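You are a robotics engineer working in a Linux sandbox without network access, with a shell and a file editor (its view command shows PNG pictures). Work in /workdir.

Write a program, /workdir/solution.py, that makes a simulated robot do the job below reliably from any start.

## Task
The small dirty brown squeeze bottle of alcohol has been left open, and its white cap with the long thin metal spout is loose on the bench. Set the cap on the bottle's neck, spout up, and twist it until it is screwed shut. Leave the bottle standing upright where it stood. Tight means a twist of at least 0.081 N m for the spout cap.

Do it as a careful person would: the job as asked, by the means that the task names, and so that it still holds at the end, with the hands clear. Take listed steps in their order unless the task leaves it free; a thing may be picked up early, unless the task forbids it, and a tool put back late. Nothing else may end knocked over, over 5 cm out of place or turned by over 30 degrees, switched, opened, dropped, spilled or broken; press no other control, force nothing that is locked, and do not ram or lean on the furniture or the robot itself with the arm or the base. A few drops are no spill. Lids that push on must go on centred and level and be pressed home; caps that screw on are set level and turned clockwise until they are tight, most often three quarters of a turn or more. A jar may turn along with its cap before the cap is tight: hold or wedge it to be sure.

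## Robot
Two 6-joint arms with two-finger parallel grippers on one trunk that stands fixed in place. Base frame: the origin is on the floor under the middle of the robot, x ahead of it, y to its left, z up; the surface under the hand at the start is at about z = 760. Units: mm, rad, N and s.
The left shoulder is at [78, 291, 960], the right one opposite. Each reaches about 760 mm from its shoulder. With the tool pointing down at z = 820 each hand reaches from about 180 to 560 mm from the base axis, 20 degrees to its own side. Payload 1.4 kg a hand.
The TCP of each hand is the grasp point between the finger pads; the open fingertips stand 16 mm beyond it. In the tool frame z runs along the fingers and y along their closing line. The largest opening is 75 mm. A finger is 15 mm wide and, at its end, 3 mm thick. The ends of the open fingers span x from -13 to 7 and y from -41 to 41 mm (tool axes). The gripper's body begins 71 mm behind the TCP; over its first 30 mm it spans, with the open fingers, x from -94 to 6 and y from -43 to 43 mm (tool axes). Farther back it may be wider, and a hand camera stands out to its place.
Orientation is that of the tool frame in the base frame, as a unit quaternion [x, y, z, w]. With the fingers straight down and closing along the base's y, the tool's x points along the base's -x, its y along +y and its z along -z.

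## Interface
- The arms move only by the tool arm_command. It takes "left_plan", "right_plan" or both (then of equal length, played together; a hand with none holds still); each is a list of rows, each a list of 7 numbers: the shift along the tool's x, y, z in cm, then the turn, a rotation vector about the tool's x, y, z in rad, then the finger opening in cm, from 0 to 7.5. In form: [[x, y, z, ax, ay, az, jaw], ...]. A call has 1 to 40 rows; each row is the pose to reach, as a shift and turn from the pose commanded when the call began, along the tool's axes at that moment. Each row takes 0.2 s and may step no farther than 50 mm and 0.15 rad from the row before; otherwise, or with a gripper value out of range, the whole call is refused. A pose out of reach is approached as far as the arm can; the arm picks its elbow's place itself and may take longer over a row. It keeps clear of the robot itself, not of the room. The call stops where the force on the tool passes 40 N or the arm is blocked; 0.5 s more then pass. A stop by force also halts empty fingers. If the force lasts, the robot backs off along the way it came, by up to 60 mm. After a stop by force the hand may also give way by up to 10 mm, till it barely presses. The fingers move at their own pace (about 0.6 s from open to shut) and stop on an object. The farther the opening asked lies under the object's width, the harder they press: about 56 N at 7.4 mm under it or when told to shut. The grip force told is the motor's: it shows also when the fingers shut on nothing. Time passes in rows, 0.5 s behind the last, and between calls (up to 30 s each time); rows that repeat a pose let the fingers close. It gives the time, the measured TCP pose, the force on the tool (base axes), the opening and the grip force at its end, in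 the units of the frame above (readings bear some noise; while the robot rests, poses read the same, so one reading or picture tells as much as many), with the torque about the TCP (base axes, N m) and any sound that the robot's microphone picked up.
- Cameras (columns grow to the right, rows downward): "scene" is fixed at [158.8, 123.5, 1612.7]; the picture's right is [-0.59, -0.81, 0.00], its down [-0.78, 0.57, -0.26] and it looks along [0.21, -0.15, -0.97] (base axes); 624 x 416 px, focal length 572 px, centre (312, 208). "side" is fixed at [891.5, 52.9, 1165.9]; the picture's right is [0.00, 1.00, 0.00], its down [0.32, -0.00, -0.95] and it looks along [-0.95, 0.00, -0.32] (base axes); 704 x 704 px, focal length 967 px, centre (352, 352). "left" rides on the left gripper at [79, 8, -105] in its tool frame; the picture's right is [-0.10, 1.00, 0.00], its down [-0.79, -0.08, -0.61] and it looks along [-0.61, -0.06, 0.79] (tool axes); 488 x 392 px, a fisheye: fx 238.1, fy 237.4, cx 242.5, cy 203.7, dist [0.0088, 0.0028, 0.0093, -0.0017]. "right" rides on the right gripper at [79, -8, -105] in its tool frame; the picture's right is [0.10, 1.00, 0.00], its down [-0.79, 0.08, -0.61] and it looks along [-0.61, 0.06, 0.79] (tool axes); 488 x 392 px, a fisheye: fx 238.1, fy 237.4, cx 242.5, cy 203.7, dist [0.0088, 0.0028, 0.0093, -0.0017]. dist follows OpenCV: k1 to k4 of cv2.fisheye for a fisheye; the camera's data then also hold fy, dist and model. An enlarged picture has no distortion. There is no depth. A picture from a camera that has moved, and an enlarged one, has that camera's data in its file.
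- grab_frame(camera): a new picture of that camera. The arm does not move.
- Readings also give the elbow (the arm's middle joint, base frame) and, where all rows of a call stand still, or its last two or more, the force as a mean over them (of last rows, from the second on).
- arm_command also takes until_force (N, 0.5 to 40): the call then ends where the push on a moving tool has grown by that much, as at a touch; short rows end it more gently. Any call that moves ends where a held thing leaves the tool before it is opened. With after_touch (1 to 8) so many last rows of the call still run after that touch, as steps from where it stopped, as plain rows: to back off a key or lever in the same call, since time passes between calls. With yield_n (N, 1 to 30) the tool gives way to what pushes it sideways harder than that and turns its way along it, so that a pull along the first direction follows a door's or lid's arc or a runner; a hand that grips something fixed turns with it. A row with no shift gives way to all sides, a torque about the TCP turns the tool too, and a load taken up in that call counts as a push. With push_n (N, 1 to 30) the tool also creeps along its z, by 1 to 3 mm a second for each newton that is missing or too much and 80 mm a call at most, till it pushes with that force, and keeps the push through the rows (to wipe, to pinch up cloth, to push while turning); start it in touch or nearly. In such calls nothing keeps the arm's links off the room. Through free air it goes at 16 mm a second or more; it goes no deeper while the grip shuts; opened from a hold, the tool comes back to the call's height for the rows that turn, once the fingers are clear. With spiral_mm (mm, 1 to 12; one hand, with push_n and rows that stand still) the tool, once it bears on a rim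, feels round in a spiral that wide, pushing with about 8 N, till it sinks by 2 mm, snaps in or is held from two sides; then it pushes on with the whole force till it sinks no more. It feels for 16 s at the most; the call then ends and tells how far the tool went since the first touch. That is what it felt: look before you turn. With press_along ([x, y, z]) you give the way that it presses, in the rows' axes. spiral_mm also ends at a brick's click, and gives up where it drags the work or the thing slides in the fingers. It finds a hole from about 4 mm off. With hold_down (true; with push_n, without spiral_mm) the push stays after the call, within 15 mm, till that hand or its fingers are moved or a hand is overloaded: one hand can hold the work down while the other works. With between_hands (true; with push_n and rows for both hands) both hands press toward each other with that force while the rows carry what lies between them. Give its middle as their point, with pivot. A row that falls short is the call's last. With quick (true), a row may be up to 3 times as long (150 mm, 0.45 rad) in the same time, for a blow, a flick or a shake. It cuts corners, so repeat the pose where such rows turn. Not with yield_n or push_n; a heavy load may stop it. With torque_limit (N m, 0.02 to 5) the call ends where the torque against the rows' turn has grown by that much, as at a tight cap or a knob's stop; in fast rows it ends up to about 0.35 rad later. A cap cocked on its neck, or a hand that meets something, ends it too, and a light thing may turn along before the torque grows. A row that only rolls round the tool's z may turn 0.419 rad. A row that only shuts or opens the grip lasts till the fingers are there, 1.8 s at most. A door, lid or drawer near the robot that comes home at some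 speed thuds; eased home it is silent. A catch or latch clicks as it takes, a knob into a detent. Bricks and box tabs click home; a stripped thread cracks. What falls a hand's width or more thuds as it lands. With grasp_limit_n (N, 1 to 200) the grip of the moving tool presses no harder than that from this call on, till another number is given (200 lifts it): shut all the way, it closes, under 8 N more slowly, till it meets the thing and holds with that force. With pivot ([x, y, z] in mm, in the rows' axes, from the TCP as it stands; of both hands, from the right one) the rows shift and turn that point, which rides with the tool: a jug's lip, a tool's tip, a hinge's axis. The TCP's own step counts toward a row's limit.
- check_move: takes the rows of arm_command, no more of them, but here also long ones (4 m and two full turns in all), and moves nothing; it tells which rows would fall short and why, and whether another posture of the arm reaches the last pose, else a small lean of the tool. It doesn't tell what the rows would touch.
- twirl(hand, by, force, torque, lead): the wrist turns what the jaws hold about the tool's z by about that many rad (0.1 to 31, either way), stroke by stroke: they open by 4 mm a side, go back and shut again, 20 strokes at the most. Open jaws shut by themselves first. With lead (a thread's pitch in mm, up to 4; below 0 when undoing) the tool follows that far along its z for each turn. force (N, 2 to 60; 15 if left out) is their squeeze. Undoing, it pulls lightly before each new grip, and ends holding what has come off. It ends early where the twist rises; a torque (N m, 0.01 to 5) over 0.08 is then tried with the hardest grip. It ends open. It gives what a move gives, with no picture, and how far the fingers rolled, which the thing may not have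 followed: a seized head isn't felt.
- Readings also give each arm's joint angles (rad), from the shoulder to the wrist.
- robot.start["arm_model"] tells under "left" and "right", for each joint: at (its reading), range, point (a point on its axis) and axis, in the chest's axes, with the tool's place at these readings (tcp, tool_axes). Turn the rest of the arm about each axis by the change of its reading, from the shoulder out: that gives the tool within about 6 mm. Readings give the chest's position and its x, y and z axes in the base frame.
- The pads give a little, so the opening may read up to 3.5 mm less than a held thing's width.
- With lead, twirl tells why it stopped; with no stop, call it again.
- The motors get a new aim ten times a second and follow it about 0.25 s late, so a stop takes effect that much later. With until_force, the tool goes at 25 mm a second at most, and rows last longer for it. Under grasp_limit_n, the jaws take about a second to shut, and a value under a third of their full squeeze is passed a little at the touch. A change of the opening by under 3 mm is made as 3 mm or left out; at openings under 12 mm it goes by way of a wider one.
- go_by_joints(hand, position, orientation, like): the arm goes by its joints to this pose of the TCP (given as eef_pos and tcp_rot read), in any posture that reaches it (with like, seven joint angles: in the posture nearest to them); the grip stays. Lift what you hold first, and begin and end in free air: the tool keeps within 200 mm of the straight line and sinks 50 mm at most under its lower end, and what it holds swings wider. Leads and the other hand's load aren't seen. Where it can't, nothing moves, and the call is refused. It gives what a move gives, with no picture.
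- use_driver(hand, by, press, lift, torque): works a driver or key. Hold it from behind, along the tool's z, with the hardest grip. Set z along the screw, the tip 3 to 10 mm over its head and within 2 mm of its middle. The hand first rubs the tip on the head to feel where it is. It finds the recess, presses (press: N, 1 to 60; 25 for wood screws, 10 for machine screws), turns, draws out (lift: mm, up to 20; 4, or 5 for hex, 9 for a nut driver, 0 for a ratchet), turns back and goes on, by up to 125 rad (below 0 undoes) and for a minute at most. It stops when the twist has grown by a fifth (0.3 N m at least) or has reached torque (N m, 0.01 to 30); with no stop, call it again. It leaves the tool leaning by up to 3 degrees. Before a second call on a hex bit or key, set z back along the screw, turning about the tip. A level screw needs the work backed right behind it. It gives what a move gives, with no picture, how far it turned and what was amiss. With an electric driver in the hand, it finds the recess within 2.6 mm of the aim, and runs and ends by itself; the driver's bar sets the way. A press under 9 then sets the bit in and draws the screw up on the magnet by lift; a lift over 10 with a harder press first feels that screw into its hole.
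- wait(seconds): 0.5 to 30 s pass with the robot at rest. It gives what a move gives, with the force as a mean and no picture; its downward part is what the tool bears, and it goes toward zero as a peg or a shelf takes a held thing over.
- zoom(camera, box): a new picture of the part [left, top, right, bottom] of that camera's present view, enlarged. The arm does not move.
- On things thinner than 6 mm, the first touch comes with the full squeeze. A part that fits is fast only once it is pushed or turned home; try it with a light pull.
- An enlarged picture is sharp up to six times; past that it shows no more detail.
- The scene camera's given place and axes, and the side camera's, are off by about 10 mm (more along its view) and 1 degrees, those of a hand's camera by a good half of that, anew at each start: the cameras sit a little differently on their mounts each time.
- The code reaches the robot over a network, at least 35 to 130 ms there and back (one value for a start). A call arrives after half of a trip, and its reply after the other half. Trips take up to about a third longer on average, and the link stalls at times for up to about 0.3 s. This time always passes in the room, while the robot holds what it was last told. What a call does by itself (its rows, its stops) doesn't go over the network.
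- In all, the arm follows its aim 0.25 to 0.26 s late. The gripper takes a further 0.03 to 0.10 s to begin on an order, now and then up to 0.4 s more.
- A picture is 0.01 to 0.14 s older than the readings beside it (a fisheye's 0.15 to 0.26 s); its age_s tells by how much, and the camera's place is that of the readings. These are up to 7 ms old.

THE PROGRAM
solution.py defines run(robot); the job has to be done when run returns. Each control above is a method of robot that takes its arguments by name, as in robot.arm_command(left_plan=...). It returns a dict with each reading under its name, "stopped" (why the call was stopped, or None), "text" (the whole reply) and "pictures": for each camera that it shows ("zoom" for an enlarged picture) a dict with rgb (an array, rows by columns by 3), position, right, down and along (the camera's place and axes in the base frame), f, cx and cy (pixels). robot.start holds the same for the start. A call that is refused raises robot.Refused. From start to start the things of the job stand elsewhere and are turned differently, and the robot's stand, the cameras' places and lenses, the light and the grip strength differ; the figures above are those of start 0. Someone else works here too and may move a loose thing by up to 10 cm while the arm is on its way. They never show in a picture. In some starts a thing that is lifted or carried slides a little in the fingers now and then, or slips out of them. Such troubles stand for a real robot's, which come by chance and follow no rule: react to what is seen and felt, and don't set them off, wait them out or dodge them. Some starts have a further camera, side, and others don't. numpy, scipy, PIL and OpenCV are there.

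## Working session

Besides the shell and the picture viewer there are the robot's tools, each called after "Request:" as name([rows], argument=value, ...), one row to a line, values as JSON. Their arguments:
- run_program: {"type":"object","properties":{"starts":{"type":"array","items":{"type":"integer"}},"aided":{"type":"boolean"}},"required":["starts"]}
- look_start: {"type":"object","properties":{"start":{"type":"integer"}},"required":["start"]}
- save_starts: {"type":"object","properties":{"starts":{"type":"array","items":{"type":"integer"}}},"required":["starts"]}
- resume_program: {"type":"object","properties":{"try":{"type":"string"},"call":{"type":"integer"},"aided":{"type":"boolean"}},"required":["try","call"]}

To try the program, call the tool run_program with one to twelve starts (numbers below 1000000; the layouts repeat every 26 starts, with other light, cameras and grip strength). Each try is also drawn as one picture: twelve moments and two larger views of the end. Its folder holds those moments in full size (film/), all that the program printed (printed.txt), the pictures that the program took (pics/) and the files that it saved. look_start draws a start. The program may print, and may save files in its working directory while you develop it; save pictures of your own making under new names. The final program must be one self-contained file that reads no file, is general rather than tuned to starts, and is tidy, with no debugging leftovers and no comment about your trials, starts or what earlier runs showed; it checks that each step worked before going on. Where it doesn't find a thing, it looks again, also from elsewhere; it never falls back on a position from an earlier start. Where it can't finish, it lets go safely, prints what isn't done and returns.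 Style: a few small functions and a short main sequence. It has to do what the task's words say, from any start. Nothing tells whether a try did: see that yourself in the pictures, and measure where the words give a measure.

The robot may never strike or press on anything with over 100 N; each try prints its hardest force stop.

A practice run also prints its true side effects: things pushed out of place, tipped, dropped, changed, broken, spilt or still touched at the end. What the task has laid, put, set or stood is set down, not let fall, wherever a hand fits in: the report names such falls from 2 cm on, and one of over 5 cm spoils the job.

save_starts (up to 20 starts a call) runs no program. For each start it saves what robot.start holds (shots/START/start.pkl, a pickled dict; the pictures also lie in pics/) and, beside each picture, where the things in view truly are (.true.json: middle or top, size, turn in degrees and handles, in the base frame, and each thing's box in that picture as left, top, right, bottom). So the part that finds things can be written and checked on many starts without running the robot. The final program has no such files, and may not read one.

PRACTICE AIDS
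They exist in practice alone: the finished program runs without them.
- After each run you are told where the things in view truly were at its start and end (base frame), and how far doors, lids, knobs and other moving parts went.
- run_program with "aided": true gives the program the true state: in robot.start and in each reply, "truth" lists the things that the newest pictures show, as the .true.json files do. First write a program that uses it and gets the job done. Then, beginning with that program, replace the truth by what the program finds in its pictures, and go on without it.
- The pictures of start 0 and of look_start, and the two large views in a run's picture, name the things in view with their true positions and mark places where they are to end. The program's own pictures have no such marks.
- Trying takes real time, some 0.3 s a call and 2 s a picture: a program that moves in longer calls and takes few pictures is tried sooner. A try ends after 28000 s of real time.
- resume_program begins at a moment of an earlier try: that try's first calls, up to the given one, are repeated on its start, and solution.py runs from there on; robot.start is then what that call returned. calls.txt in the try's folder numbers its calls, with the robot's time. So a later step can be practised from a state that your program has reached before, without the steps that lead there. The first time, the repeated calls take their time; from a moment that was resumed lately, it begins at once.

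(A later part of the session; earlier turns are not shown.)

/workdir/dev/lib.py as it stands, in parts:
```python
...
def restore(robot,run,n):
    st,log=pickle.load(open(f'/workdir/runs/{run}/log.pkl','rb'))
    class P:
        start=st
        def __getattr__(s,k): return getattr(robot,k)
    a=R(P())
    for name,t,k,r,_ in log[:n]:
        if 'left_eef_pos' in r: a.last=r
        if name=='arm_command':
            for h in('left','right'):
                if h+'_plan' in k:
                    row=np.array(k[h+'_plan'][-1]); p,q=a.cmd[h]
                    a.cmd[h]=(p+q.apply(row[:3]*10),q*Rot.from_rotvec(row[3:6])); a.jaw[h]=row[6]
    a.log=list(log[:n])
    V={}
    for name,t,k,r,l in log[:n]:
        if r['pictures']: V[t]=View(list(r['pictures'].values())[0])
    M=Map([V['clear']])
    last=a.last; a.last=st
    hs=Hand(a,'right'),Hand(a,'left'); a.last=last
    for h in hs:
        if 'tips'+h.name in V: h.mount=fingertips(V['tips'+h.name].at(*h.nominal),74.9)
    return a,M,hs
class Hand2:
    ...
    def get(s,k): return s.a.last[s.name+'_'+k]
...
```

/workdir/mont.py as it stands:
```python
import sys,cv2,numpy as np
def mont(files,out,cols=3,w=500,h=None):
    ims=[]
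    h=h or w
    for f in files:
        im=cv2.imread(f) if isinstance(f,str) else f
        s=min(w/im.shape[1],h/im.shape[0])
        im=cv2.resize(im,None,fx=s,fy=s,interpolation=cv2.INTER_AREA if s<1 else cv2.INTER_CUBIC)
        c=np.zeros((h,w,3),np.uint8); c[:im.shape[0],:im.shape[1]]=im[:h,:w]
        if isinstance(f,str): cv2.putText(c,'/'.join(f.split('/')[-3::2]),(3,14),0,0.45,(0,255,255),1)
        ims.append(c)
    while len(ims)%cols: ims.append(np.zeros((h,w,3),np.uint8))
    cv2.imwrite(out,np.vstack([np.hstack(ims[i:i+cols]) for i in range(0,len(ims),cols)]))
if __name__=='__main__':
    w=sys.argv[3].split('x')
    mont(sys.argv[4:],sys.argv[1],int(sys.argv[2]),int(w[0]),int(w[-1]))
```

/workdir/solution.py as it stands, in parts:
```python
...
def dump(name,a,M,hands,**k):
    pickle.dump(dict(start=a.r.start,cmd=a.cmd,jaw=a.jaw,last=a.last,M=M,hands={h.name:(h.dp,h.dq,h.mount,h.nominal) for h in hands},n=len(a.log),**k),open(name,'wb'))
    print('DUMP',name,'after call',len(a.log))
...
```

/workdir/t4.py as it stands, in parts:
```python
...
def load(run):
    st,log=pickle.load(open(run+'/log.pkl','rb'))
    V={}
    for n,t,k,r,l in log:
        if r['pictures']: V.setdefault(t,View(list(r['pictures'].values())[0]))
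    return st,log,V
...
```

View /workdir/v/m.png

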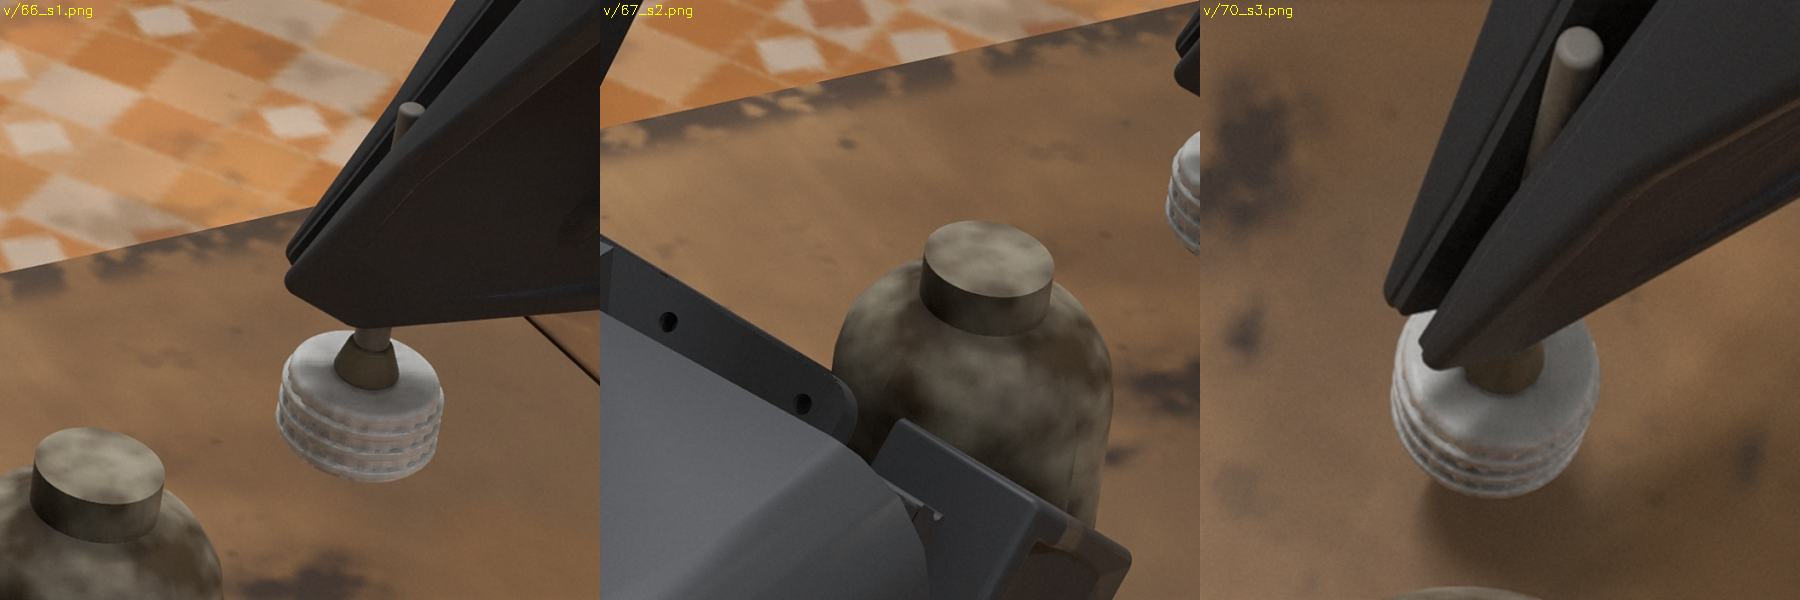

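```bash
cd /workdir; python3 - <<'E'
import pickle,numpy as np
st,log=pickle.load(open('runs/015_start1/log.pkl','rb'))
for i,(n,t,k,r,_) in enumerate(log):
    if i>=160 and n=='arm_command' and (i<166 or len(k.get('left_plan',[]))==12):
        T={t['name']:t for t in r['truth']}; b=T.get('alcohol squeeze bottle')
        print(i,r['right_eef_pos'],r['right_contact_force'],r['right_finger_gap'],r['right_grip_force'],b and b['foot_top_z'], 'Lz',r['left_eef_pos'][2],log[i-1][3]['left_eef_pos'][2] if 'left_eef_pos' in log[i-1][3] else '')
print(log[-1][3]['text'][:200]); print([k for k in log[-1][3] if not k.startswith(('left','right'))])
print(T['spout cap'])
for n,t,k,r,_ in log:
    if r.get('stopped'): print(repr(r['stopped']))
E
```

```text
160 [400.2, 12.4, 812.1] [-1.1, -0.2, -0.3] 33.4 13.4 [763.0, 847.0] Lz 882.9 882.6
161 [400.2, 12.5, 812.1] [0.1, 0.0, 0.0] 33.4 14.0 [763.0, 847.0] Lz 882.8 882.9
162 [400.2, 12.6, 812.3] [-0.8, -0.3, 0.3] 33.4 13.8 [763.0, 847.0] Lz 883.0 882.8
163 [399.4, 13.7, 808.5] [-4.6, -1.5, 4.8] 33.4 13.7 [760.0, 844.0] Lz 883.1 883.0
171 [399.8, 13.9, 808.6] [-2.2, -1.1, 4.1] 33.4 14.4 [760.0, 844.0] Lz 876.0 874.5
177 [399.5, 14.1, 808.5] [-2.0, -0.7, 4.4] 33.4 13.7 [760.0, 844.0] Lz 883.4 874.2
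183 [399.6, 14.2, 808.5] [-1.9, -0.8, 4.3] 33.4 13.8 [760.0, 844.0] Lz 884.4 874.9
189 [400.0, 14.1, 809.4] [-0.7, -0.4, 0.1] 33.4 13.7 [760.0, 845.0] Lz 875.1 875.2
195 [401.1, 15.4, 812.1] [-0.1, 0.2, 0.3] 33.4 13.4 [763.0, 848.0] Lz 878.5 876.3
200 [401.1, 15.8, 813.2] [0.3, -0.1, 0.4] 33.4 14.1 [764.0, 849.0] Lz 876.2 873.5
205 [401.3, 15.6, 812.5] [-0.5, -0.8, 0.0] 33.4 14.1 [763.0, 848.0] Lz 876.0 874.3
213 [402.0, 16.2, 814.3] [0.6, -0.2, -0.3] 33.4 13.5 [765.0, 850.0] Lz 878.3 875.9
218 [402.2, 16.7, 815.4] [-0.2, 0.0, 0.5] 33.4 13.3 [766.0, 851.0] Lz 877.6 875.2
224 [402.6, 16.7, 814.7] [-0.6, 0.2, 0.7] 33.4 13.4 [765.0, 850.0] Lz 867.1 859.1
230 [403.3, 17.6, 816.9] [0.4, 0.0, 0.1] 33.4 13.0 [768.0, 852.0] Lz 863.9 860.6
236 [403.9, 18.1, 818.0] [-0.2, -0.3, 0.2] 33.4 12.6 [769.0, 853.0] Lz 863.7 860.1
241 [404.5, 17.2, 816.1] [-0.4, -0.2, -1.0] 33.2 12.4 [767.0, 851.0] Lz 861.6 860.6
248 [404.6, 18.3, 818.4] [0.0, 1.0, -1.1] 33.2 13.1 [769.0, 853.0] Lz 864.6 861.6
254 [405.2, 19.1, 820.0] [0.6, 0.7, 0.4] 33.2 12.6 [771.0, 856.0] Lz 864.4 861.3
260 [405.1, 19.2, 819.8] [0.0, 0.3, 0.9] 32.6 7.1 [771.0, 856.0] Lz 863.8 861.3
266 [405.8, 18.9, 820.7] [-0.4, 0.8, -0.5] 29.9 10.2 [772.0, 857.0] Lz 862.7 859.6
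271 [407.0, 18.4, 820.5] [0.0, 0.3, 1.3] 30.6 13.1 [771.0, 858.0] Lz 862.4 860.3
276 [407.9, 17.8, 819.8] [0.6, 0.2, -0.4] 30.8 13.6 [770.0, 858.0] Lz 861.6 858.8
clock: 371.6
left_eef_pos: [395.3, 13.8, 864.0]
left_tcp_rot: [-0.32, 0.921, -0.105, -0.195]
left_contact_force: [-3.8, 1.8, 0.0]
left_mean force: [-4.16, 2.42, -0.75]
left_torque: [0.02, 0.1, 0.05]
l
['stopped', 'text', 'clock', 'chest position', 'chest axes', 'truth', 'pictures']
{'name': 'spout cap', 'centre': [406.0, 26.0, 879.0], 'size': [20.0, 19.0, 45.0], 'yaw': 108.0, 'tilt': 4, 'foot_top_z': [856.0, 902.0]}
'stopped in row 3 (left hand): the torque grew by the amount asked; the commanded pose is now the measured one'
'stopped in row 3 (left hand): the torque grew by the amount asked; the commanded pose is now the measured one'
'stopped in row 12 (left hand): the held thing left the tool; the commanded pose is now the measured one'
'stopped in row 3 (left hand): the torque grew by the amount asked; the commanded pose is now the measured one'
'stopped in row 4 (left hand): the torque grew by the amount asked; the commanded pose is now the measured one'
```

```bash
cd /workdir; cat > prog.py <<'E'
"""Screws the spout cap onto the squeeze bottle.

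The left hand takes the cap. The right hand brings the bottle to where both wrists have room and
holds it there while the left one sets the cap on and twists it tight, then puts it back.
The arms' readings are coarse, so each hand finds its true pose from the grain of the bench.
Units are mm, N and degrees; places are in the base frame as the scene camera sees it.
"""
from collections import namedtuple

import cv2
import numpy as np
from scipy.optimize import least_squares
from scipy.spatial.transform import Rotation as Rot

BENCH = 760.0
UP = np.array([0.0, 0.0, 1.0])
WORK_SPOT = np.array([410.0, 10.0, BENCH])
SHOULDER = np.array([78.0, 291.0])
PARKED = np.array([250.0, 330.0, 1000.0])
OPEN = 75.0

# A turned shape: its profile as (radius, height) from the foot up, and the corners that are sharp.
Shape = namedtuple("Shape", "name profile sharp")
BOTTLE = Shape("bottle", [(0, 0), (16, 0), (17.3, 2.5), (17.3, 64), (16.6, 69), (14.8, 73),
                          (11.8, 76.3), (7.95, 78.3), (7.95, 84), (0, 84)], (8,))
CAP = Shape("cap", [(0, 0), (9.75, 0), (9.75, 1.2), (8.9, 2.2), (4.15, 2.2), (0, 2.2)], ())
RAISED_CAP = Shape("cap", [(0, -9), (9.4, -9), (10, -8), (10, -0.5), (9.75, 1.2), (8.9, 2.2),
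                           (0, 2.2)], ())
NECK_HEIGHT = 84.0
SEAT_HEIGHT = 87.0


class Failed(Exception):
    """A step did not work and cannot be made good."""


def unit(vector):
    return np.asarray(vector, float) / np.linalg.norm(vector)


def sideways(vector):
    return float(np.hypot(vector[0], vector[1]))


# ---------------------------------------------------------------- pictures

class View:
    """A picture and its camera's pose; the rotation's columns are right, down and along."""

    def __init__(self, picture, position=None, rotation=None):
        if position is None:
            position = np.array(picture["position"], float)
            rotation = Rot.from_matrix(np.column_stack([picture[k] for k in ("right", "down", "along")]))
        self.picture, self.rgb = picture, picture["rgb"]
        self.position, self.rotation = position, rotation
        self.focal = np.array([picture["f"], picture.get("fy", picture["f"])])
        self.centre = np.array([picture["cx"], picture["cy"]]) - 0.5

    def project(self, points):
        d = (np.asarray(points, float) - self.position) @ self.rotation.as_matrix()
        if self.picture.get("model") != "fisheye":
            return self.centre + self.focal * d[..., :2] / np.maximum(d[..., 2:], 1e-3)
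        radius = np.maximum(np.hypot(d[..., 0], d[..., 1]), 1e-9)
        angle = np.arctan2(radius, d[..., 2])
        bent = angle * np.polyval([*self.picture["dist"][::-1], 1], angle ** 2)
        return self.centre + self.focal * d[..., :2] * (bent / radius)[..., None]

    def sample(self, points):
        pixels = self.project(points).astype(np.float32)
        return cv2.remap(self.rgb, pixels[..., 0], pixels[..., 1], cv2.INTER_LINEAR)


def grain(rgb):
    """The fine pattern of the bare wood in a picture, and the mask of that wood."""
    image = rgb.astype(np.float32) + 1
    r, g, b = cv2.split(cv2.GaussianBlur(image, (0, 0), 1.5))
    wood = ((r > 1.28 * b) & (r > 1.08 * g) & (r > 35) & (rgb.min(2) > 0)).astype(np.uint8)
    wood = cv2.morphologyEx(wood, cv2.MORPH_CLOSE, np.ones((5, 5), np.uint8))
    wood = cv2.erode(wood, np.ones((7, 7), np.uint8)).astype(np.float32)
    light = np.log(image.mean(2)) * wood
    fine, coarse = (cv2.GaussianBlur(light, (0, 0), s) / (cv2.GaussianBlur(wood, (0, 0), s) + 1e-4)
                    for s in (1.2, 6))
    return np.clip(fine - coarse, -0.15, 0.15) * wood, wood


class BenchMap:
    """The bench top from above, made from the scene camera's picture."""
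    CELL, PATCH = 0.75, 22

    def __init__(self, scene):
        x, y = np.meshgrid(np.arange(200, 700, self.CELL), np.arange(-450, 300, self.CELL))
        self.points = np.dstack([x, y, np.full_like(x, BENCH)])
        self.grain, self.wood = grain(scene.sample(self.points))

    def matches(self, view, reach):
        """Pairs of bench points: where the view puts a patch of grain, and where the map has it."""
        seen, wood = grain(view.sample(self.points))
        ray = self.points - view.position
        wood *= (ray ** 2).sum(2) < -3 * ray[..., 2] * view.focal[0]
        half, wide, pairs = self.PATCH, self.PATCH + reach, []
        for i in range(wide, seen.shape[0] - wide, half):
            for j in range(wide, seen.shape[1] - wide, half):
                patch = np.s_[i - half:i + half + 1, j - half:j + half + 1]
                if wood[patch].mean() < 0.8 or self.wood[patch].mean() < 0.5:
                    continue
                around = self.grain[i - wide:i + wide + 1, j - wide:j + wide + 1]
                score = cv2.matchTemplate(around, seen[patch], cv2.TM_CCOEFF_NORMED)
                _, best, _, (u, v) = cv2.minMaxLoc(score)
                if best > 0.5 and 0 < u < 2 * reach and 0 < v < 2 * reach:
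                    before, peak, after = np.array([score[v, u - 1:u + 2], score[v - 1:v + 2, u]]).T
                    shift = np.array([u, v]) - reach + 0.5 * (before - after) / (before - 2 * peak + after - 1e-9)
                    pairs.append((self.points[i, j], self.points[i, j] + [*shift * self.CELL, 0]))
        return np.array(pairs).reshape(-1, 2, 3)

    def locate(self, view):
        """The view with the camera pose that lays its grain on the map's, or None."""
        for reach in (56, 8, 4):
            pairs = self.matches(view, reach)
            if reach > 8 and len(pairs) >= 12:
                agree = cv2.findHomography(pairs[:, 0, :2], pairs[:, 1, :2], cv2.RANSAC, 2.0)[1]
                pairs = pairs[agree.ravel() > 0]
            if len(pairs) < 12:
                return None

            def misfit(change):
                eye = view.position + change[:3]
                rays = Rot.from_rotvec(change[3:]).apply(pairs[:, 0] - view.position)
                return (eye + rays * (BENCH - eye[2]) / rays[:, 2:] - pairs[:, 1])[:, :2].ravel()

            change = least_squares(misfit, np.zeros(6), loss="soft_l1" if reach > 8 else "cauchy",
                                   f_scale=0.3, x_scale=[1, 1, 1, 0.005, 0.005, 0.005]).x
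            view = View(view.picture, view.position + change[:3], Rot.from_rotvec(change[3:]) * view.rotation)
        return view


def outline(shape, eye, step=2.0):
    """Points and tangents on the outline of an upright shape, with its foot at the origin."""
    profile = np.array(shape.profile, float)
    edges = np.diff(profile, axis=0)
    normals = edges[:, ::-1] * [1, -1]
    distance, bearing = sideways(eye), np.arctan2(eye[1], eye[0])

    def at(radius, height, angle):
        return np.stack(np.broadcast_arrays(radius * np.cos(angle), radius * np.sin(angle), height), -1)

    def facing(k, angle):
        return (normals[k, 0] * (distance * np.cos(angle - bearing) - profile[k, 0])
                + normals[k, 1] * (eye[2] - profile[k, 1]) > 0)

    points, tangents = [], []
    for k, ((radius, height), edge, normal) in enumerate(zip(profile, edges, normals)):
        cosine = (normal[0] * radius - normal[1] * (eye[2] - height)) / (normal[0] * distance + 1e-9)
        if abs(cosine) < 1:
            count = max(1, int(np.hypot(*edge) / step / 3))
            r, z = (profile[k] + np.outer((np.arange(count) + 0.5) / count, edge)).T
            for angle in (bearing - np.arccos(cosine), bearing + np.arccos(cosine)):
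                points.append(at(r, z, angle))
                tangents.append(at(r + edge[0], z + edge[1], angle) - points[-1])
        if k and edges[k - 1] @ normal < 0:
            angle = np.arange(0, 2 * np.pi, step / radius / (2 if k in shape.sharp else 1))
            seen = np.logical_or if k in shape.sharp else np.logical_xor
            angle = angle[seen(facing(k - 1, angle), facing(k, angle))]
            points.append(at(radius, height, angle))
            tangents.append(at(1, 0, angle + np.pi / 2))
    tangents = np.vstack(tangents)
    return np.vstack(points), tangents / np.linalg.norm(tangents, axis=1)[:, None]


def edge_scores(view, shape, foot, shifts, width):
    """For each shift of the shape, how well its outline lies on edges of that width (0 to 1)."""
    points, tangents = outline(shape, view.position - foot)
    points = points + foot
    along = view.project(points + 0.1 * tangents) - view.project(points)
    pixels = max(1.0, width * view.focal[0] / np.linalg.norm(view.position - foot))
    across = pixels * along[:, ::-1] * [1, -1] / np.linalg.norm(along, axis=1)[:, None]
    image = np.log(cv2.GaussianBlur(view.rgb.astype(np.float32), (0, 0), 0.5 * pixels) + 12)
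    seen = view.project(points + shifts[:, None])
    one, other = (cv2.remap(image, (seen + side).astype(np.float32), None, cv2.INTER_LINEAR,
                            borderMode=cv2.BORDER_REPLICATE) for side in (across, -across))
    contrast = np.linalg.norm(one - other, axis=2)
    return (contrast / (contrast + 0.3)).mean(1)


def fit(view, shape, foot, reach, depth=0.0):
    """The shape's foot, within reach sideways and depth along the line of sight, and its score."""
    sight = unit(foot + shape.profile[-1][1] * UP - view.position)
    while True:
        flat = np.linspace(-reach, reach, 17)
        x, y, t = np.meshgrid(flat, flat, np.linspace(-depth, depth, 7) if depth else 0.0)
        shifts = np.stack([x, y, 0 * x], -1).reshape(-1, 3) + np.outer(t, sight)
        scores = edge_scores(view, shape, foot, shifts, max(reach / 10, 0.15))
        foot = foot + shifts[scores.argmax()]
        if reach < 0.5:
            return foot, scores.max()
        reach, depth = reach / 3, depth / 2


def camera_mount(view):
    """The pose in the tool frame that a hand camera must have to see the open fingertips where it does."""
    tip, cell = np.array([3.3, 0.0, 16.0]), 0.15
    sight = unit((tip - view.position) * [1, 0, 1])
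    u, v = np.meshgrid(np.arange(-60, 60, cell), np.arange(-16, 18, cell))
    points = tip + u[..., None] * [0, 1, 0] + v[..., None] * np.cross([0, 1, 0], sight)
    red = cv2.GaussianBlur(view.sample(points)[..., 0], (0, 0), 1)
    dark = (red < np.percentile(red, [3, 50]).mean()).astype(np.uint8)
    labels = cv2.connectedComponents(cv2.morphologyEx(dark, cv2.MORPH_OPEN, np.ones((5, 5), np.uint8)))[1]
    ends = []
    for side in (-1, 1):
        roots = labels[0][(u[0] * side > 10) & (labels[0] > 0)]
        if not len(roots):
            return None
        finger = labels == np.bincount(roots).argmax()
        row = max(0, np.flatnonzero(finger.any(1))[-1] - round(2.5 / cell))
        ends.append(points[row, np.flatnonzero(finger[row])[-1 if side < 0 else 0]] - [0, side * cell / 2, 0])
    span = ends[1] - ends[0]
    position = tip - OPEN / np.linalg.norm(span) * (np.mean(ends, 0) - view.position)
    if np.linalg.norm(position - view.position) > 25 or unit(span)[1] < np.cos(np.radians(2.5)):
        return None
    return position, view.rotation


# ---------------------------------------------------------------- the robot

def tool(yaw, lean):
    """Fingers down with the gripper's body toward yaw, leaning back so that the body goes down."""
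    return Rot.from_euler("ZY", [yaw, 180 + lean], degrees=True)


class Rig:
    """The robot, its newest readings and the map of the bench."""

    def __init__(self, robot):
        self.robot, self.readings, self.map = robot, robot.start, None
        self.left, self.right = Hand(self, "left", 1), Hand(self, "right", -1)

    def grab(self, camera):
        return self.robot.grab_frame(camera=camera)["pictures"][camera]

    def zoom(self, camera, pixel, half):
        size = np.array(self.robot.start["pictures"][camera]["rgb"].shape[1::-1])
        middle = np.clip(pixel, half, size - half)
        box = [int(edge) for edge in (*(middle - half), *(middle + half))]
        return self.robot.zoom(camera=camera, box=box)["pictures"]["zoom"]


class Hand:
    """One arm. Its poses are the readings, put right by the last look at the bench."""

    def __init__(self, rig, name, side):
        self.rig, self.name, self.side, self.jaw = rig, name, side, OPEN
        self.offset, self.twist = np.zeros(3), Rot.identity()
        position, rotation = self.pose()
        camera = View(rig.robot.start["pictures"][name])
        self.mount = rotation.inv().apply(camera.position - position), rotation.inv() * camera.rotation

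    def reading(self, what):
        return np.array(self.rig.readings[f"{self.name}_{what}"])

    def pose(self):
        return self.reading("eef_pos") + self.offset, self.twist * Rot.from_quat(self.reading("tcp_rot"))

    def place_of(self, point):
        """Where a point that rides with the tool is."""
        position, rotation = self.pose()
        return position + rotation.apply(point)

    def in_tool(self, place):
        position, rotation = self.pose()
        return rotation.inv().apply(place - position)

    def bearing(self, place):
        x, y = place[:2] - SHOULDER * [1, self.side]
        return np.degrees(np.arctan2(y, x))

    def view(self, picture):
        return View(picture, self.place_of(self.mount[0]), self.pose()[1] * self.mount[1])

    def zoom(self, place, half):
        pixel = self.view(self.rig.robot.start["pictures"][self.name]).project(place)
        return self.rig.zoom(self.name, pixel, half)

    def look(self):
        """Puts the pose right by the grain that the hand's camera sees; tells whether it could."""
        view = self.rig.map.locate(self.view(self.rig.grab(self.name)))
        if view is None:
            return False
        rotation = view.rotation * self.mount[1].inv()
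        self.offset = view.position - rotation.apply(self.mount[0]) - self.reading("eef_pos")
        self.twist = rotation * Rot.from_quat(self.reading("tcp_rot")).inv()
        return True

    def measure(self, shape, foot, reach):
        """The foot of a shape that is about there, from a close picture, or None."""
        middle = foot + 0.7 * shape.profile[-1][1] * UP
        half = 80 if shape is BOTTLE else 45
        foot, score = fit(self.view(self.zoom(middle, half)), shape, foot, reach, depth=8)
        return foot if score > 0.2 else None

    def play(self, rows, **options):
        """Runs rows of (shift, turn) in base axes at the present opening; tells why they stopped."""
        to_tool = self.pose()[1].inv()
        plan = [[*map(float, to_tool.apply(shift) / 10), *map(float, to_tool.apply(turn)), self.jaw / 10]
                for shift, turn in rows]
        self.rig.readings = self.rig.robot.arm_command(**{f"{self.name}_plan": plan}, **options)
        return self.rig.readings["stopped"]

    def move(self, shift, turn=np.zeros(3), step=30):
        count = int(min(40, max(1, np.ceil(np.linalg.norm(shift) / step), np.ceil(np.linalg.norm(turn) / 0.12))))
        return self.play([(shift * k / count, turn * k / count) for k in range(1, count + 1)])

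    def error(self, position, rotation):
        now, turned = self.pose()
        return position - now, (rotation * turned.inv()).as_rotvec()

    def go(self, position, rotation, step=30):
        return self.move(*self.error(position, rotation), step)

    def settle(self, position, rotation, near=1.0, level=2.0):
        """Takes up what the soft joints leave of a move; tells whether the hand got there."""
        for _ in range(9):
            shift, turn = self.error(position, rotation)
            if sideways(shift) < near and abs(shift[2]) < level and np.linalg.norm(turn) < 0.02:
                return True
            self.move(0.8 * shift, 0.8 * turn, step=10)
        return False

    def lower(self, point, place, press):
        """Brings a point of the tool straight down on a place, and then bears on it by press mm of give."""
        for _ in range(30):
            shift = place - self.place_of(point)
            if shift[2] > -2.5:
                press -= 2
            self.move(shift * [0.5, 0.5, 0] - 2 * UP)
            if press <= 0:
                return

    def open(self, jaw=OPEN):
        self.jaw = jaw
        self.play([(np.zeros(3), np.zeros(3))] * 2)

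    def grip(self, force):
        """Shuts the fingers with that force and tells their opening."""
        self.jaw = 0.0
        self.play([(np.zeros(3), np.zeros(3))] * 7, grasp_limit_n=force)
        return self.reading("finger_gap")

    def twist_about(self, axis, angle, rows, sink=0.0, **options):
        """Swings the tool about the upright line through a place; anticlockwise is positive."""
        arm = self.pose()[0] - axis
        turns = np.outer(np.arange(1, rows + 1) / rows, UP)
        return self.play([(Rot.from_rotvec(np.radians(angle) * t).apply(arm) - arm - sink * t, np.radians(angle) * t)
                          for t in turns], **options)

    def park(self):
        self.go(PARKED * [1, self.side, 1], tool(0, 0))


# ---------------------------------------------------------------- the steps

TIP = np.array([-4.0, 0.0, 16.0])


def cap_pose(hand, foot, height, swing=0.0):
    """The pose that has the fingers' lowest corner on the cap's axis, that high over its foot."""
    rotation = tool(hand.bearing(foot) + 107 + swing, 25)
    return foot + height * UP - rotation.apply(TIP), rotation


def bottle_pose(hand, foot, height):
    """The pose that takes the bottle from the side, with the camera above it."""
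    rotation = tool(hand.bearing(foot) - 112, 48)
    return foot + height * UP - 5 * unit(rotation.apply(UP) * [1, 1, 0]), rotation


def calibrate(hand, poses):
    """Finds how the camera sits on the hand. The brighter of several pictures shows the fingers alone."""
    brightest = None
    for pose in poses:
        hand.go(*pose)
        picture = hand.zoom(hand.place_of([3, 0, 16]), 95)
        if brightest is None:
            brightest = picture["rgb"]
            continue
        brightest = np.maximum(brightest, picture["rgb"])
        mount = camera_mount(View({**picture, "rgb": brightest}, *hand.mount))
        if mount is not None:
            hand.mount = mount
            return
    raise Failed(f"the {hand.name} camera does not show its fingertips")


def approach(hand, shape, foot, pose_at, heights, jaw):
    """Comes down on a standing thing, measuring it anew at each height. Gives its foot, or None."""
    for height in heights:
        if height == heights[-1]:
            hand.settle(*pose_at(hand, foot, height))
        else:
            hand.go(*pose_at(hand, foot, height))
        hand.jaw = jaw
        foot = hand.measure(shape, foot, 12 if height == heights[0] else 6) if hand.look() else None
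        if foot is None:
            return None
    hand.settle(*pose_at(hand, foot, heights[-1]))
    return foot


def take_cap(rig):
    hand = rig.left
    for _ in range(4):
        foot = approach(hand, CAP, survey(rig, CAP), cap_pose, (110, 60, 14), 40)
        if foot is not None:
            hand.open(20)
            if 1.5 < hand.grip(30) < 6:
                held = hand.in_tool(foot)
                hand.move(30 * UP, step=10)
                return held
        hand.open()
        hand.move(100 * UP)
        hand.park()
    raise Failed("the cap could not be taken")


def take_bottle(rig):
    hand = rig.right
    for _ in range(4):
        foot = approach(hand, BOTTLE, survey(rig, BOTTLE), bottle_pose, (145, 100, 52), OPEN)
        if foot is not None:
            hand.open(45)
            if 27 < hand.grip(14) < 37:
                return foot, hand.in_tool(foot)
        hand.open()
        hand.move(100 * UP)
        hand.park()
    raise Failed("the bottle could not be taken")


def carry_bottle(hand, held, place):
    """Carries the bottle just clear of the bench and stands it on that place."""
    place = np.array([*place[:2], hand.place_of(held)[2]])
    rotation = bottle_pose(hand, place, 0)[1]
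    hand.move(22 * UP, step=6)
    above = place + 14 * UP - rotation.apply(held)
    hand.go(above, rotation, step=12)
    hand.look()
    hand.settle(above, rotation, near=2, level=5)
    hand.lower(held, place, press=16)


def seat_cap(rig, cap, bottle):
    left, right = rig.left, rig.right
    right.look()
    bottle = right.in_tool(right.measure(BOTTLE, right.place_of(bottle), 6))
    foot = right.place_of(bottle)
    rotation = cap_pose(left, foot, 0)[1]
    above = foot + (SEAT_HEIGHT + 25) * UP - rotation.apply(cap)
    left.go(np.array([*left.pose()[0][:2], above[2]]), rotation, step=15)
    left.go(above, rotation, step=15)
    left.look()
    cap = left.in_tool(left.measure(RAISED_CAP, left.place_of(cap), 6))
    left.settle(foot + (SEAT_HEIGHT + 14) * UP - rotation.apply(cap), rotation, level=4)
    left.look()
    left.lower(cap, foot + SEAT_HEIGHT * UP, press=10)
    left.twist_about(foot, -30, 6, sink=4)
    return left.place_of(cap)


def screw_cap(hand, foot):
    tight = 0
    for _ in range(30):
        hand.open(32)
        hand.twist_about(foot, 30, 5)
        foot = hand.measure(RAISED_CAP, foot, 6)
        hand.settle(*cap_pose(hand, foot, -2.5), near=1.5, level=1.5)
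        if not 17 < hand.grip(22) < 21.5:
            continue
        stopped = hand.twist_about(foot, -30, 14, sink=3, torque_limit=0.15)
        tight = tight + 1 if stopped and "torque" in stopped else 0
        if tight == 2:
            return
    raise Failed("the cap did not come tight")


def run(robot):
    rig = Rig(robot)
    left, right = rig.left, rig.right
    left.park()
    right.park()
    rig.map = BenchMap(View(rig.grab("scene")))
    for hand, pose_at, height in ((left, cap_pose, 130), (right, bottle_pose, 170)):
        calibrate(hand, [pose_at(hand, np.array([x, hand.side * y + (0 if hand is left else -60), BENCH]), height)
                         for x, y in ((400, 130), (430, 100), (390, 60), (440, 40))])
        hand.park()
    cap = take_cap(rig)
    left.go(*cap_pose(left, WORK_SPOT + [-10, 130, 0], 45), step=15)
    home, bottle = take_bottle(rig)
    carry_bottle(right, bottle, WORK_SPOT)
    foot = seat_cap(rig, cap, bottle)
    screw_cap(left, foot)
    left.open(40)
    left.move(70 * unit(-left.pose()[1].apply(UP)), step=15)
    left.park()
    carry_bottle(right, bottle, home)
    right.open()
    right.move(120 * UP, step=15)
    right.park()
E
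cat > dev/wrap.py <<'E'


# ======================= development wrapper =======================
import pickle as _pk, time as _time
np.set_printoptions(precision=1,suppress=True,linewidth=200)
_LOG=[]; _OUT=[]; _FITS=[]
def say(*a): _OUT.append(f'[{len(_LOG)}] '+' '.join(str(x) for x in a))
def truth():
    for n,t,k,r,_ in _LOG[::-1]:
        if 'truth' in r: return {t['name']:t for t in r['truth']}
    return {}
def tr2():
    T=truth()
    if not T: return ''
    c,b,s=T.get('spout cap'),T.get('alcohol squeeze bottle'),T.get('bottle side')
    f=lambda t:'-' if t is None else f"{int(t['centre'][0])},{int(t['centre'][1])},{t['foot_top_z'][0]:.0f} y{t['yaw']:.0f} t{t['tilt']}"
    return '| cap '+f(c)+' bot '+f(b)+(f" s{s['now']}" if s else '')
class _Proxy:
    def __init__(s,r): s._r=r; s.start=r.start; s.Refused=r.Refused
    def __getattr__(s,name):
        def call(**k):
            r=getattr(s._r,name)(**k)
            _LOG.append((name,name if name!='zoom' and name!='grab_frame' else name[0]+k['camera'],k,dict(r),None))
            x=[l[:100] for l in r['text'].split('\n') if l and name=='arm_command' and not l.startswith(('clock','left_','right_','chest','left joints','right joints','stops so far'))]
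            if x: say('   !',x,tr2())
            return r
        return call
def _trace(owner,name,fmt):
    get=owner.__getitem__ if isinstance(owner,dict) else lambda n:getattr(owner,n)
    f=get(name)
    def g(*a,**k):
        n=len(_LOG); r=f(*a,**k); m=fmt(r,len(_LOG)-n,*a,**k)
        if m: say(m)
        return r
    if isinstance(owner,dict): owner[name]=g
    else: setattr(owner,name,g)
_trace(Hand,'look',lambda r,n,h:f'look {h.name[0]} {r} dp {h.offset} dq {np.degrees(h.twist.as_rotvec())}')
_trace(Hand,'settle',lambda r,n,h,p,q,**k:f'settle {h.name[0]} {r} n={n} e={h.error(p,q)[0]}')
_trace(Hand,'grip',lambda r,n,h,f,*a,**k:f'grip {h.name[0]} {r} {h.reading("grip_force")} {tr2()}')
_trace(Hand,'lower',lambda r,n,h,pt,pl,*a,**k:f'lower {h.name[0]} n={n} e={h.place_of(pt)-pl} F={h.reading("contact_force")} {tr2()}')
_trace(Hand,'twist_about',lambda r,n,h,ax,ang,*a,**k:f'twist {ang:.0f} tip {h.place_of(TIP)-ax} Fz {h.reading("contact_force")[2]} Tz {h.reading("torque")[2]:.2f} {tr2()}' if ang<0 else '')
def _fit(r,n,v,sh,foot,*a,**k):
    _FITS.append((len(_LOG),tuple(sh),v.position,v.rotation.as_quat(),foot,r))
    return f'fit {sh.name} {r[0]} d={r[0]-foot} s={r[1]:.2f} {tr2()}'
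_trace(globals(),'fit',_fit)
_trace(globals(),'calibrate',lambda r,n,h,*a:f'mount {h.name} n={n} {h.mount[0]}')
_run=run
def run(robot):
    t=_time.time()
    try: _run(_Proxy(robot))
    except Exception as e:
        import traceback; say(traceback.format_exc()); print('EXC',repr(e))
    finally:
        say('end',tr2(),f'real {_time.time()-t:.0f}')
        open('trace.txt','w').write('\n'.join(_OUT)+'\n')
        _pk.dump((dict(robot.start),_LOG),open('log.pkl','wb')); _pk.dump(_FITS,open('fits.pkl','wb'))
E
cat > dev/aid.py <<'E'
def survey(rig,shape):
    sc=View(rig.grab('scene'))
    T=truth(); t=T['spout cap' if shape is CAP else 'alcohol squeeze bottle']
    foot=np.array([*t['centre'][:2],BENCH])
    rig.zoom('scene',sc.project([440,-70,BENCH]),np.array([156,104]))
    v=View(rig.zoom('scene',sc.project(foot+0.5*shape.profile[-1][1]*UP),np.array([66,44])))
    return fit(v,shape,foot,30)[0]
E
cat prog.py dev/wrap.py dev/aid.py > solution.py; python3 -c "
import solution as s,numpy as np
print(s.tool(30,25).as_matrix().round(2)); import sys; sys.path.insert(0,'dev'); import lib; print(lib.tool(30,-25).as_matrix().round(2))
print(len(s.outline(s.BOTTLE,np.array([50,0,200.]))[0]),len(lib.outline(*lib.BOTTLE,np.array([50,0,200.]))[0]),len(s.outline(s.CAP,np.array([50,0,200.]))[0]))"
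```

```text
[[-0.8 -0.5 -0.4]
 [-0.5  0.9 -0.2]
 [ 0.4  0.  -0.9]]
[[-0.78 -0.5  -0.37]
 [-0.45  0.87 -0.21]
 [ 0.42  0.   -0.91]]
40 113 2
```

Request:
run_program(starts=[2], aided=true)

```text
start 2: the program ran to its end; ended at 371 s after 299 calls; force stops 0; side effects: alcohol bottle is still touched; bottle wall is still touched; alcohol bottle/cap is still touched; picture: runs/018_start2/film.png
truly, at the start (base frame, mm): alcohol squeeze bottle middle [451.0, -61.0, 802.0], turned 147.0 degrees; spout cap middle [360.0, -40.0, 782.0], turned 90.0 degrees; bottle side middle [439.0, -53.0, 797.0], slid to -0.0 (shut 0.0, open 5.0); three-wing screwdriver middle [547.0, 72.0, 822.0], turned 90.0 degrees; flat screwdriver middle [547.0, 48.0, 822.0], turned 90.0 degrees; star screwdriver middle [547.0, 24.0, 822.0], turned 90.0 degrees; screwdriver rack middle [545.0, 35.0, 794.0], turned 90.0 degrees; customer phone middle [582.0, -158.0, 764.0], turned 88.0 degrees; bottle cap middle [610.0, 165.0, 872.0], turned 30.0 degrees; customer phone middle [585.0, -245.0, 764.0], turned 92.0 degrees; replacement battery middle [585.0, -70.0, 762.0], turned 93.0 degrees; alcohol refill bottle middle [610.0, 165.0, 817.0], turned 30.0 degrees; bit case lid middle [582.0, -365.0, 780.0], turned to -0.0 degrees (shut 0.0, open 110.0); bit case middle [580.0, -365.0, 769.0], turned 90.0 degrees; bottle cap middle [640.0, 245.0, 892.0], turned 30.0 degrees; parts tray middle [640.0, 55.0, 767.0], turned 90.0 degrees
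truly, at the end (base frame, mm): alcohol squeeze bottle middle [414.0, 35.0, 802.0], turned 161.0 degrees; spout cap middle [413.0, 35.0, 869.0], turned -21.0 degrees; screwdriver rack middle [545.0, 35.0, 794.0], turned 90.0 degrees; star screwdriver middle [547.0, 24.0, 822.0], turned 90.0 degrees; flat screwdriver middle [547.0, 48.0, 822.0], turned 90.0 degrees; three-wing screwdriver middle [547.0, 72.0, 822.0], turned 90.0 degrees; replacement battery middle [585.0, -70.0, 762.0], turned 93.0 degrees; parts tray middle [640.0, 55.0, 767.0], turned 90.0 degrees; alcohol refill bottle middle [610.0, 165.0, 817.0], turned 30.0 degrees; bottle cap middle [610.0, 165.0, 872.0], turned 30.0 degrees; customer phone middle [582.0, -158.0, 764.0], turned 88.0 degrees; opening pick middle [666.0, -37.0, 761.0], turned -160.0 degrees; opening pick middle [671.0, -71.0, 761.0], turned 130.0 degrees; nylon spudger middle [708.0, -9.0, 762.0], turned 93.0 degrees; distilled water bottle middle [640.0, 245.0, 827.0], turned 30.0 degrees; bottle cap middle [640.0, 245.0, 892.0], turned 30.0 degrees
truly, parts that move: bottle side slides from 0 (shut) to 5 (open) mm: -0 at the start, -0 to 1 on the way, 1 at the end; bit case lid turns from 0 (shut) to 110 (open) degrees: -0 at the start, -0 to -0 on the way, -0 at the end
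EXC Failed('the cap did not come tight')
```

```bash
cd /workdir; sed -i 's/if k and edges\[k - 1\] @ normal < 0:/if k and edges[k - 1] @ normal > 0:/' prog.py
cat > refit.py <<'E'
import pickle,sys,cv2,numpy as np,time
import prog as P
from prog import *
from mont import mont
np.set_printoptions(precision=1,suppress=True,linewidth=200)
def load(run):
    st,log=pickle.load(open(f'runs/{run}/log.pkl','rb')); fits=pickle.load(open(f'runs/{run}/fits.pkl','rb'))
    out=[]
    for n,sh,pos,q,foot,r in fits:
        pic=list(log[n-1][3]['pictures'].values())[0]
        shape=[s for s in vars(P).values() if isinstance(s,Shape) and s.name==sh[0] and s.profile[0]==sh[1][0]][0]
        out.append((n,shape,View(pic,pos,Rot.from_quat(q)),foot,r,{t['name']:t for t in log[n-1][3].get('truth',[])}))
    return out
def draw(v,shape,foot,crop=True,label=''):
    pts,_=outline(shape,v.position-foot); uv=v.project(foot+pts)
    im=v.rgb[:,:,::-1].copy()
    for u in uv: cv2.circle(im,tuple((u*16).astype(int).tolist()),14,(0,255,0),-1,cv2.LINE_AA,4)
    if crop:
        c=(uv.min(0)+uv.max(0))/2; h=int(0.75*(uv.max(0)-uv.min(0)).max())+8
        im=cv2.getRectSubPix(im,(2*h,2*h),tuple(map(float,c)))
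    im=cv2.resize(im,(320,320),interpolation=cv2.INTER_CUBIC); cv2.putText(im,label,(3,14),0,0.5,(0,255,255),1)
    return im
if __name__=='__main__':
    F=load(sys.argv[1]); ims=[]
    for n,sh,v,foot,r,T in F[:int(sys.argv[2])]:
        if len(sys.argv)>3:
            t=time.time(); r=fit(v,sh,foot,12,8 if v.position[2]<1300 else 0); print(n,sh.name,r[0],r[0]-foot,round(r[1],2),round(time.time()-t,2))
        ims.append(draw(v,sh,r[0],label=f'{n} {r[1]:.2f} z{r[0][2]:.1f}'))
    mont(ims,'v/m.png',5,320)
E
python3 refit.py 018_start2 15 x
```

```text
16 cap [353.7 -54.3 760. ] [ -6.3 -14.3   0. ] 0.24 0.02
19 cap [354.1 -59.7 761.6] [-1.   0.3  1.6] 0.64 0.04
22 cap [354.2 -59.7 761.6] [ 0.2  0.2 -4.6] 0.63 0.04
28 cap [354.  -60.  761.6] [-0.4 -0.5 -7.9] 0.6 0.03
35 bottle [447.4 -78.1 760. ] [ -3.6 -17.1   0. ] 0.24 0.02
38 bottle [446.5 -83.7 764.8] [-2.4 -1.9  4.8] 0.57 0.12
41 bottle [446.3 -83.2 764.4] [-0.4 -0.6 -2.3] 0.61 0.11
46 bottle [446.1 -83.1 763.5] [-0.1 -0.9 -2.2] 0.58 0.11
75 bottle [411.8  11.5 762.9] [ 1.3 -2.4 -4.4] 0.49 0.11
79 cap [421.6  15.9 888.9] [-2.8 -0.6 -0.7] 0.51 0.04
102 cap [410.9  13.5 857.1] [ 3.  -0.2  9.5] 0.7 0.03
108 cap [410.1  11.2 859.1] [-0.7 -2.2  0.7] 0.69 0.03
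114 cap [409.4  10.4 870.5] [ 1.2 -0.4 -1. ] 0.47 0.03
121 cap [410.3  11.5 858.7] [ 0.2  0.4 -1.3] 0.65 0.03
128 cap [410.2  12.7 855.7] [4.9 2.6 7.8] 0.65 0.03
```

View /workdir/v/m.png

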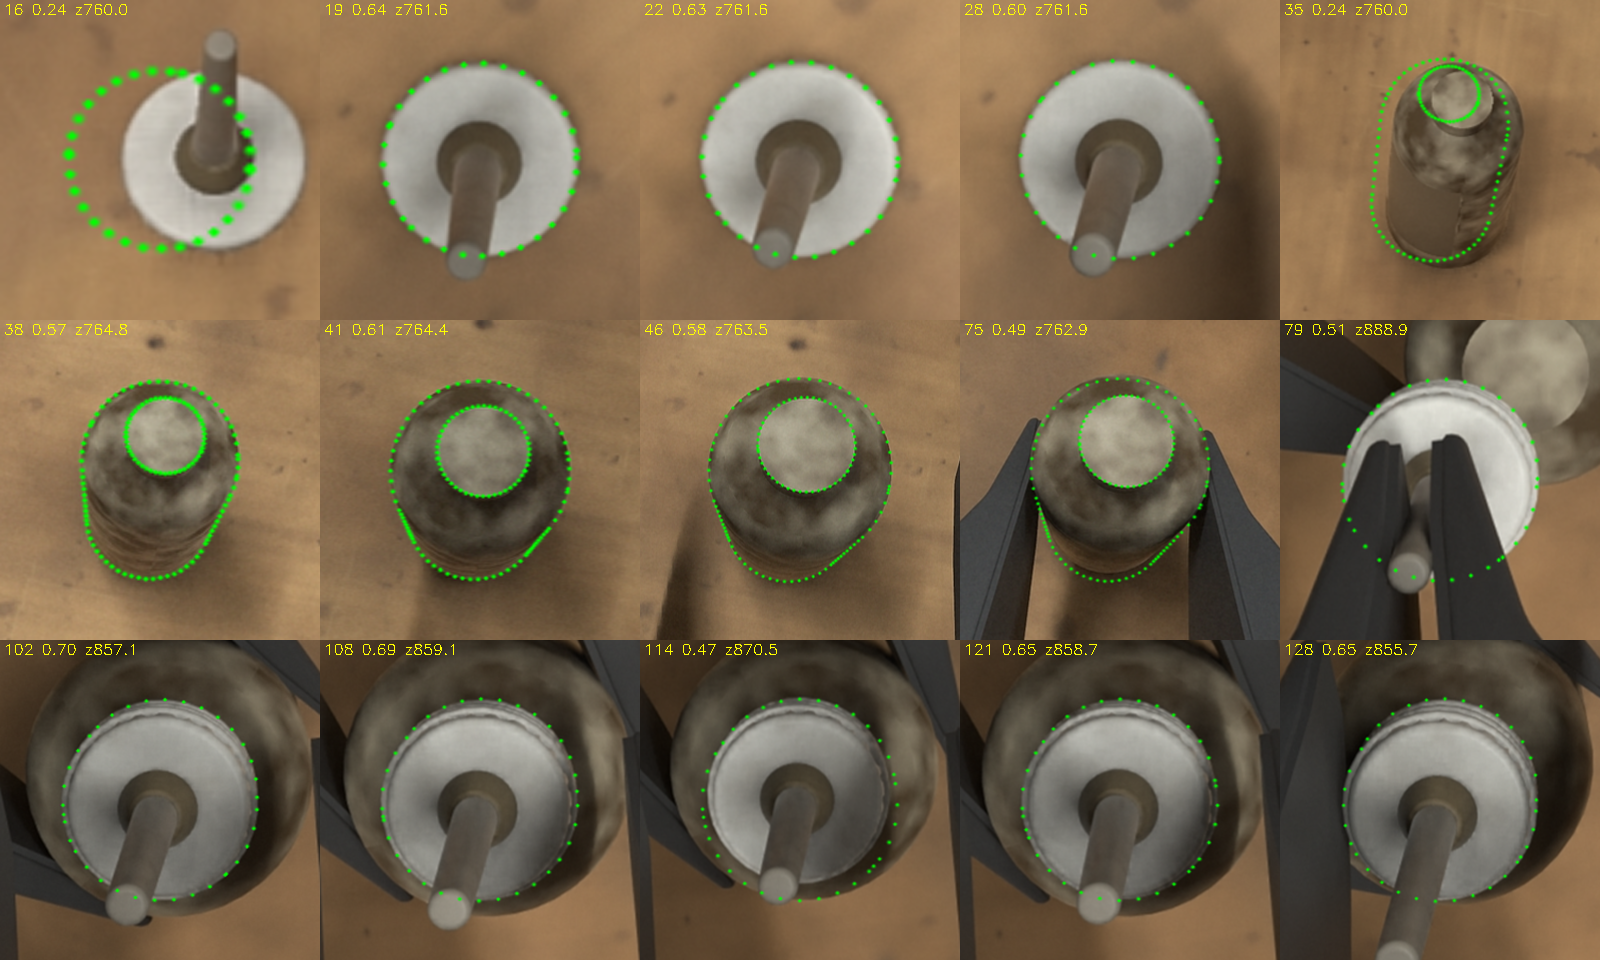

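```bash
cd /workdir; cat > t10.py <<'E'
from refit import *
F=load('018_start2')
for r1,lo in ((10.3,-8),(10.5,-8),(10.5,-6),(10.7,-8)):
    sh=Shape('cap',[(0,lo-1),(r1-.6,lo-1),(r1,lo),(r1,-1.0),(9.75,1.2),(8.9,2.2),(0,2.2)],())
    o=[]
    for n,_,v,foot,r,T in F[9:]:
        f0=foot.copy(); s=unit(foot-v.position); f0=f0+s*(848-f0[2])/s[2] if n>80 else foot
        p,sc=fit(v,sh,f0,12,8)
        o.append((p[2]-T['spout cap']['foot_top_z'][0],sc,*(p[:2]-T['spout cap']['centre'][:2])))
    o=np.array(o); print(r1,lo,'z',o[:,0],'s',o[:,1].mean().round(3),'xy',o[:,2:].mean(0),o[:,2:].std(0))
E
python3 t10.py; grep -n "twist\|grip" runs/018_start2/trace.txt | head -20 | cut -c1-170
```

```text
10.3 -8 z [8.6 7.2 8.8 8.5 7.9 6.2 7.9 0.7 7.9 5.2 7.9 7.9 7.9 7.9 1.7 7.9 8.2 7.9 7.5 7.2 8.9 6.3 5.6 9.2 3.  1.7 8.9 9.2 8.9 7.9 1.3] s 0.629 xy [ -6.  -20.4] [0.6 0.7]
10.5 -8 z [ 5.3  4.6  5.3  5.9  5.3  3.9  5.3  2.6  5.3  2.6  5.6  5.2  4.9  4.9  4.9  4.9  5.2  4.6  4.6  4.9  5.9 -1.   3.6  6.3  3.6  3.6  5.6  3.6  5.6  0.7  5.3] s 0.638 xy [ -5.8 -20.1] [0.6 0.6]
10.5 -6 z [ 5.7  5.3  6.6  6.2  5.3  5.2  5.3 -6.5  5.6  5.6  5.9  5.9  5.3  5.2  5.3  5.3  6.2  5.2  5.6  6.2  6.6  0.4  5.2  6.9  3.3  0.7  5.9  6.3  6.3 -1.6  6.3] s 0.629 xy [ -5.9 -20.1] [0.6 0.9]
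10.7 -8 z [ 3.1  0.   2.6  2.6  2.6  1.6  2.6 14.4  2.   2.3  2.3  2.3  1.7  2.   2.3  2.   2.3 14.1  2.   2.3  3.3 -1.9  1.4  3.3  2.7  1.  11.2  1.   2.7 -2.6  2.7] s 0.634 xy [ -5.8 -19.7] [1.  0.7]
12:[30] grip l 2.7 32.6 | cap 359,-39,760 y90 t1 bot 451,-61,760 y147 t0 s-0.0
22:[53] grip r 33.9 14.1 | cap 389,155,784 y115 t0 bot 451,-61,760 y146 t0 s0.9
33:[99] twist -30 tip [ -0.7   2.5 101.3] Fz -0.4 Tz 0.12 | cap 417,34,847 y69 t1 bot 417,33,760 y158 t0 s0.8
36:[105] grip l 3.4 21.9 | cap 417,33,847 y69 t0 bot 417,33,760 y158 t0 s0.8
40:[111] grip l 3.2 23.3 | cap 417,33,847 y69 t0 bot 417,33,760 y158 t0 s0.8
44:[118] grip l 3.5 23.3 | cap 417,33,847 y69 t0 bot 417,33,760 y158 t0 s0.8
48:[124] grip l 18.2 20.9 | cap 416,33,847 y69 t0 bot 416,34,760 y158 t0 s0.8
49:[125] twist -30 tip [-1.4 -0.6 -1.5] Fz -0.3 Tz 0.07 | cap 416,33,847 y39 t0 bot 416,34,760 y158 t0 s0.8
52:[131] grip l 5.1 23.1 | cap 416,34,847 y40 t0 bot 416,34,760 y158 t0 s0.9
56:[138] grip l 3.5 23.1 | cap 416,33,847 y40 t0 bot 416,34,760 y158 t0 s0.8
60:[144] grip l 3.2 22.3 | cap 417,33,847 y39 t1 bot 417,33,760 y158 t1 s0.8
64:[151] grip l 3.5 23.2 | cap 417,33,847 y39 t1 bot 417,33,760 y158 t1 s0.8
68:[157] grip l 3.4 21.8 | cap 418,32,847 y39 t1 bot 418,33,760 y158 t1 s0.8
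72:[163] grip l 3.5 23.5 | cap 418,32,847 y38 t1 bot 418,33,760 y158 t1 s0.8
76:[169] grip l 3.2 23.4 | cap 417,32,847 y38 t0 bot 417,33,760 y158 t1 s0.9
80:[176] grip l 3.5 23.0 | cap 417,32,847 y37 t1 bot 417,33,760 y158 t1 s0.8
84:[183] grip l 3.2 22.1 | cap 416,34,847 y35 t0 bot 417,34,760 y158 t1 s0.9
88:[189] grip l 3.4 23.0 | cap 416,34,847 y34 t1 bot 417,34,760 y158 t1 s0.9
92:[195] grip l 3.2 23.1 | cap 415,34,847 y34 t1 bot 416,34,760 y159 t1 s0.9
96:[202] grip l 3.4 23.0 | cap 416,34,847 y34 t0 bot 416,34,760 y159 t1 s0.9
```

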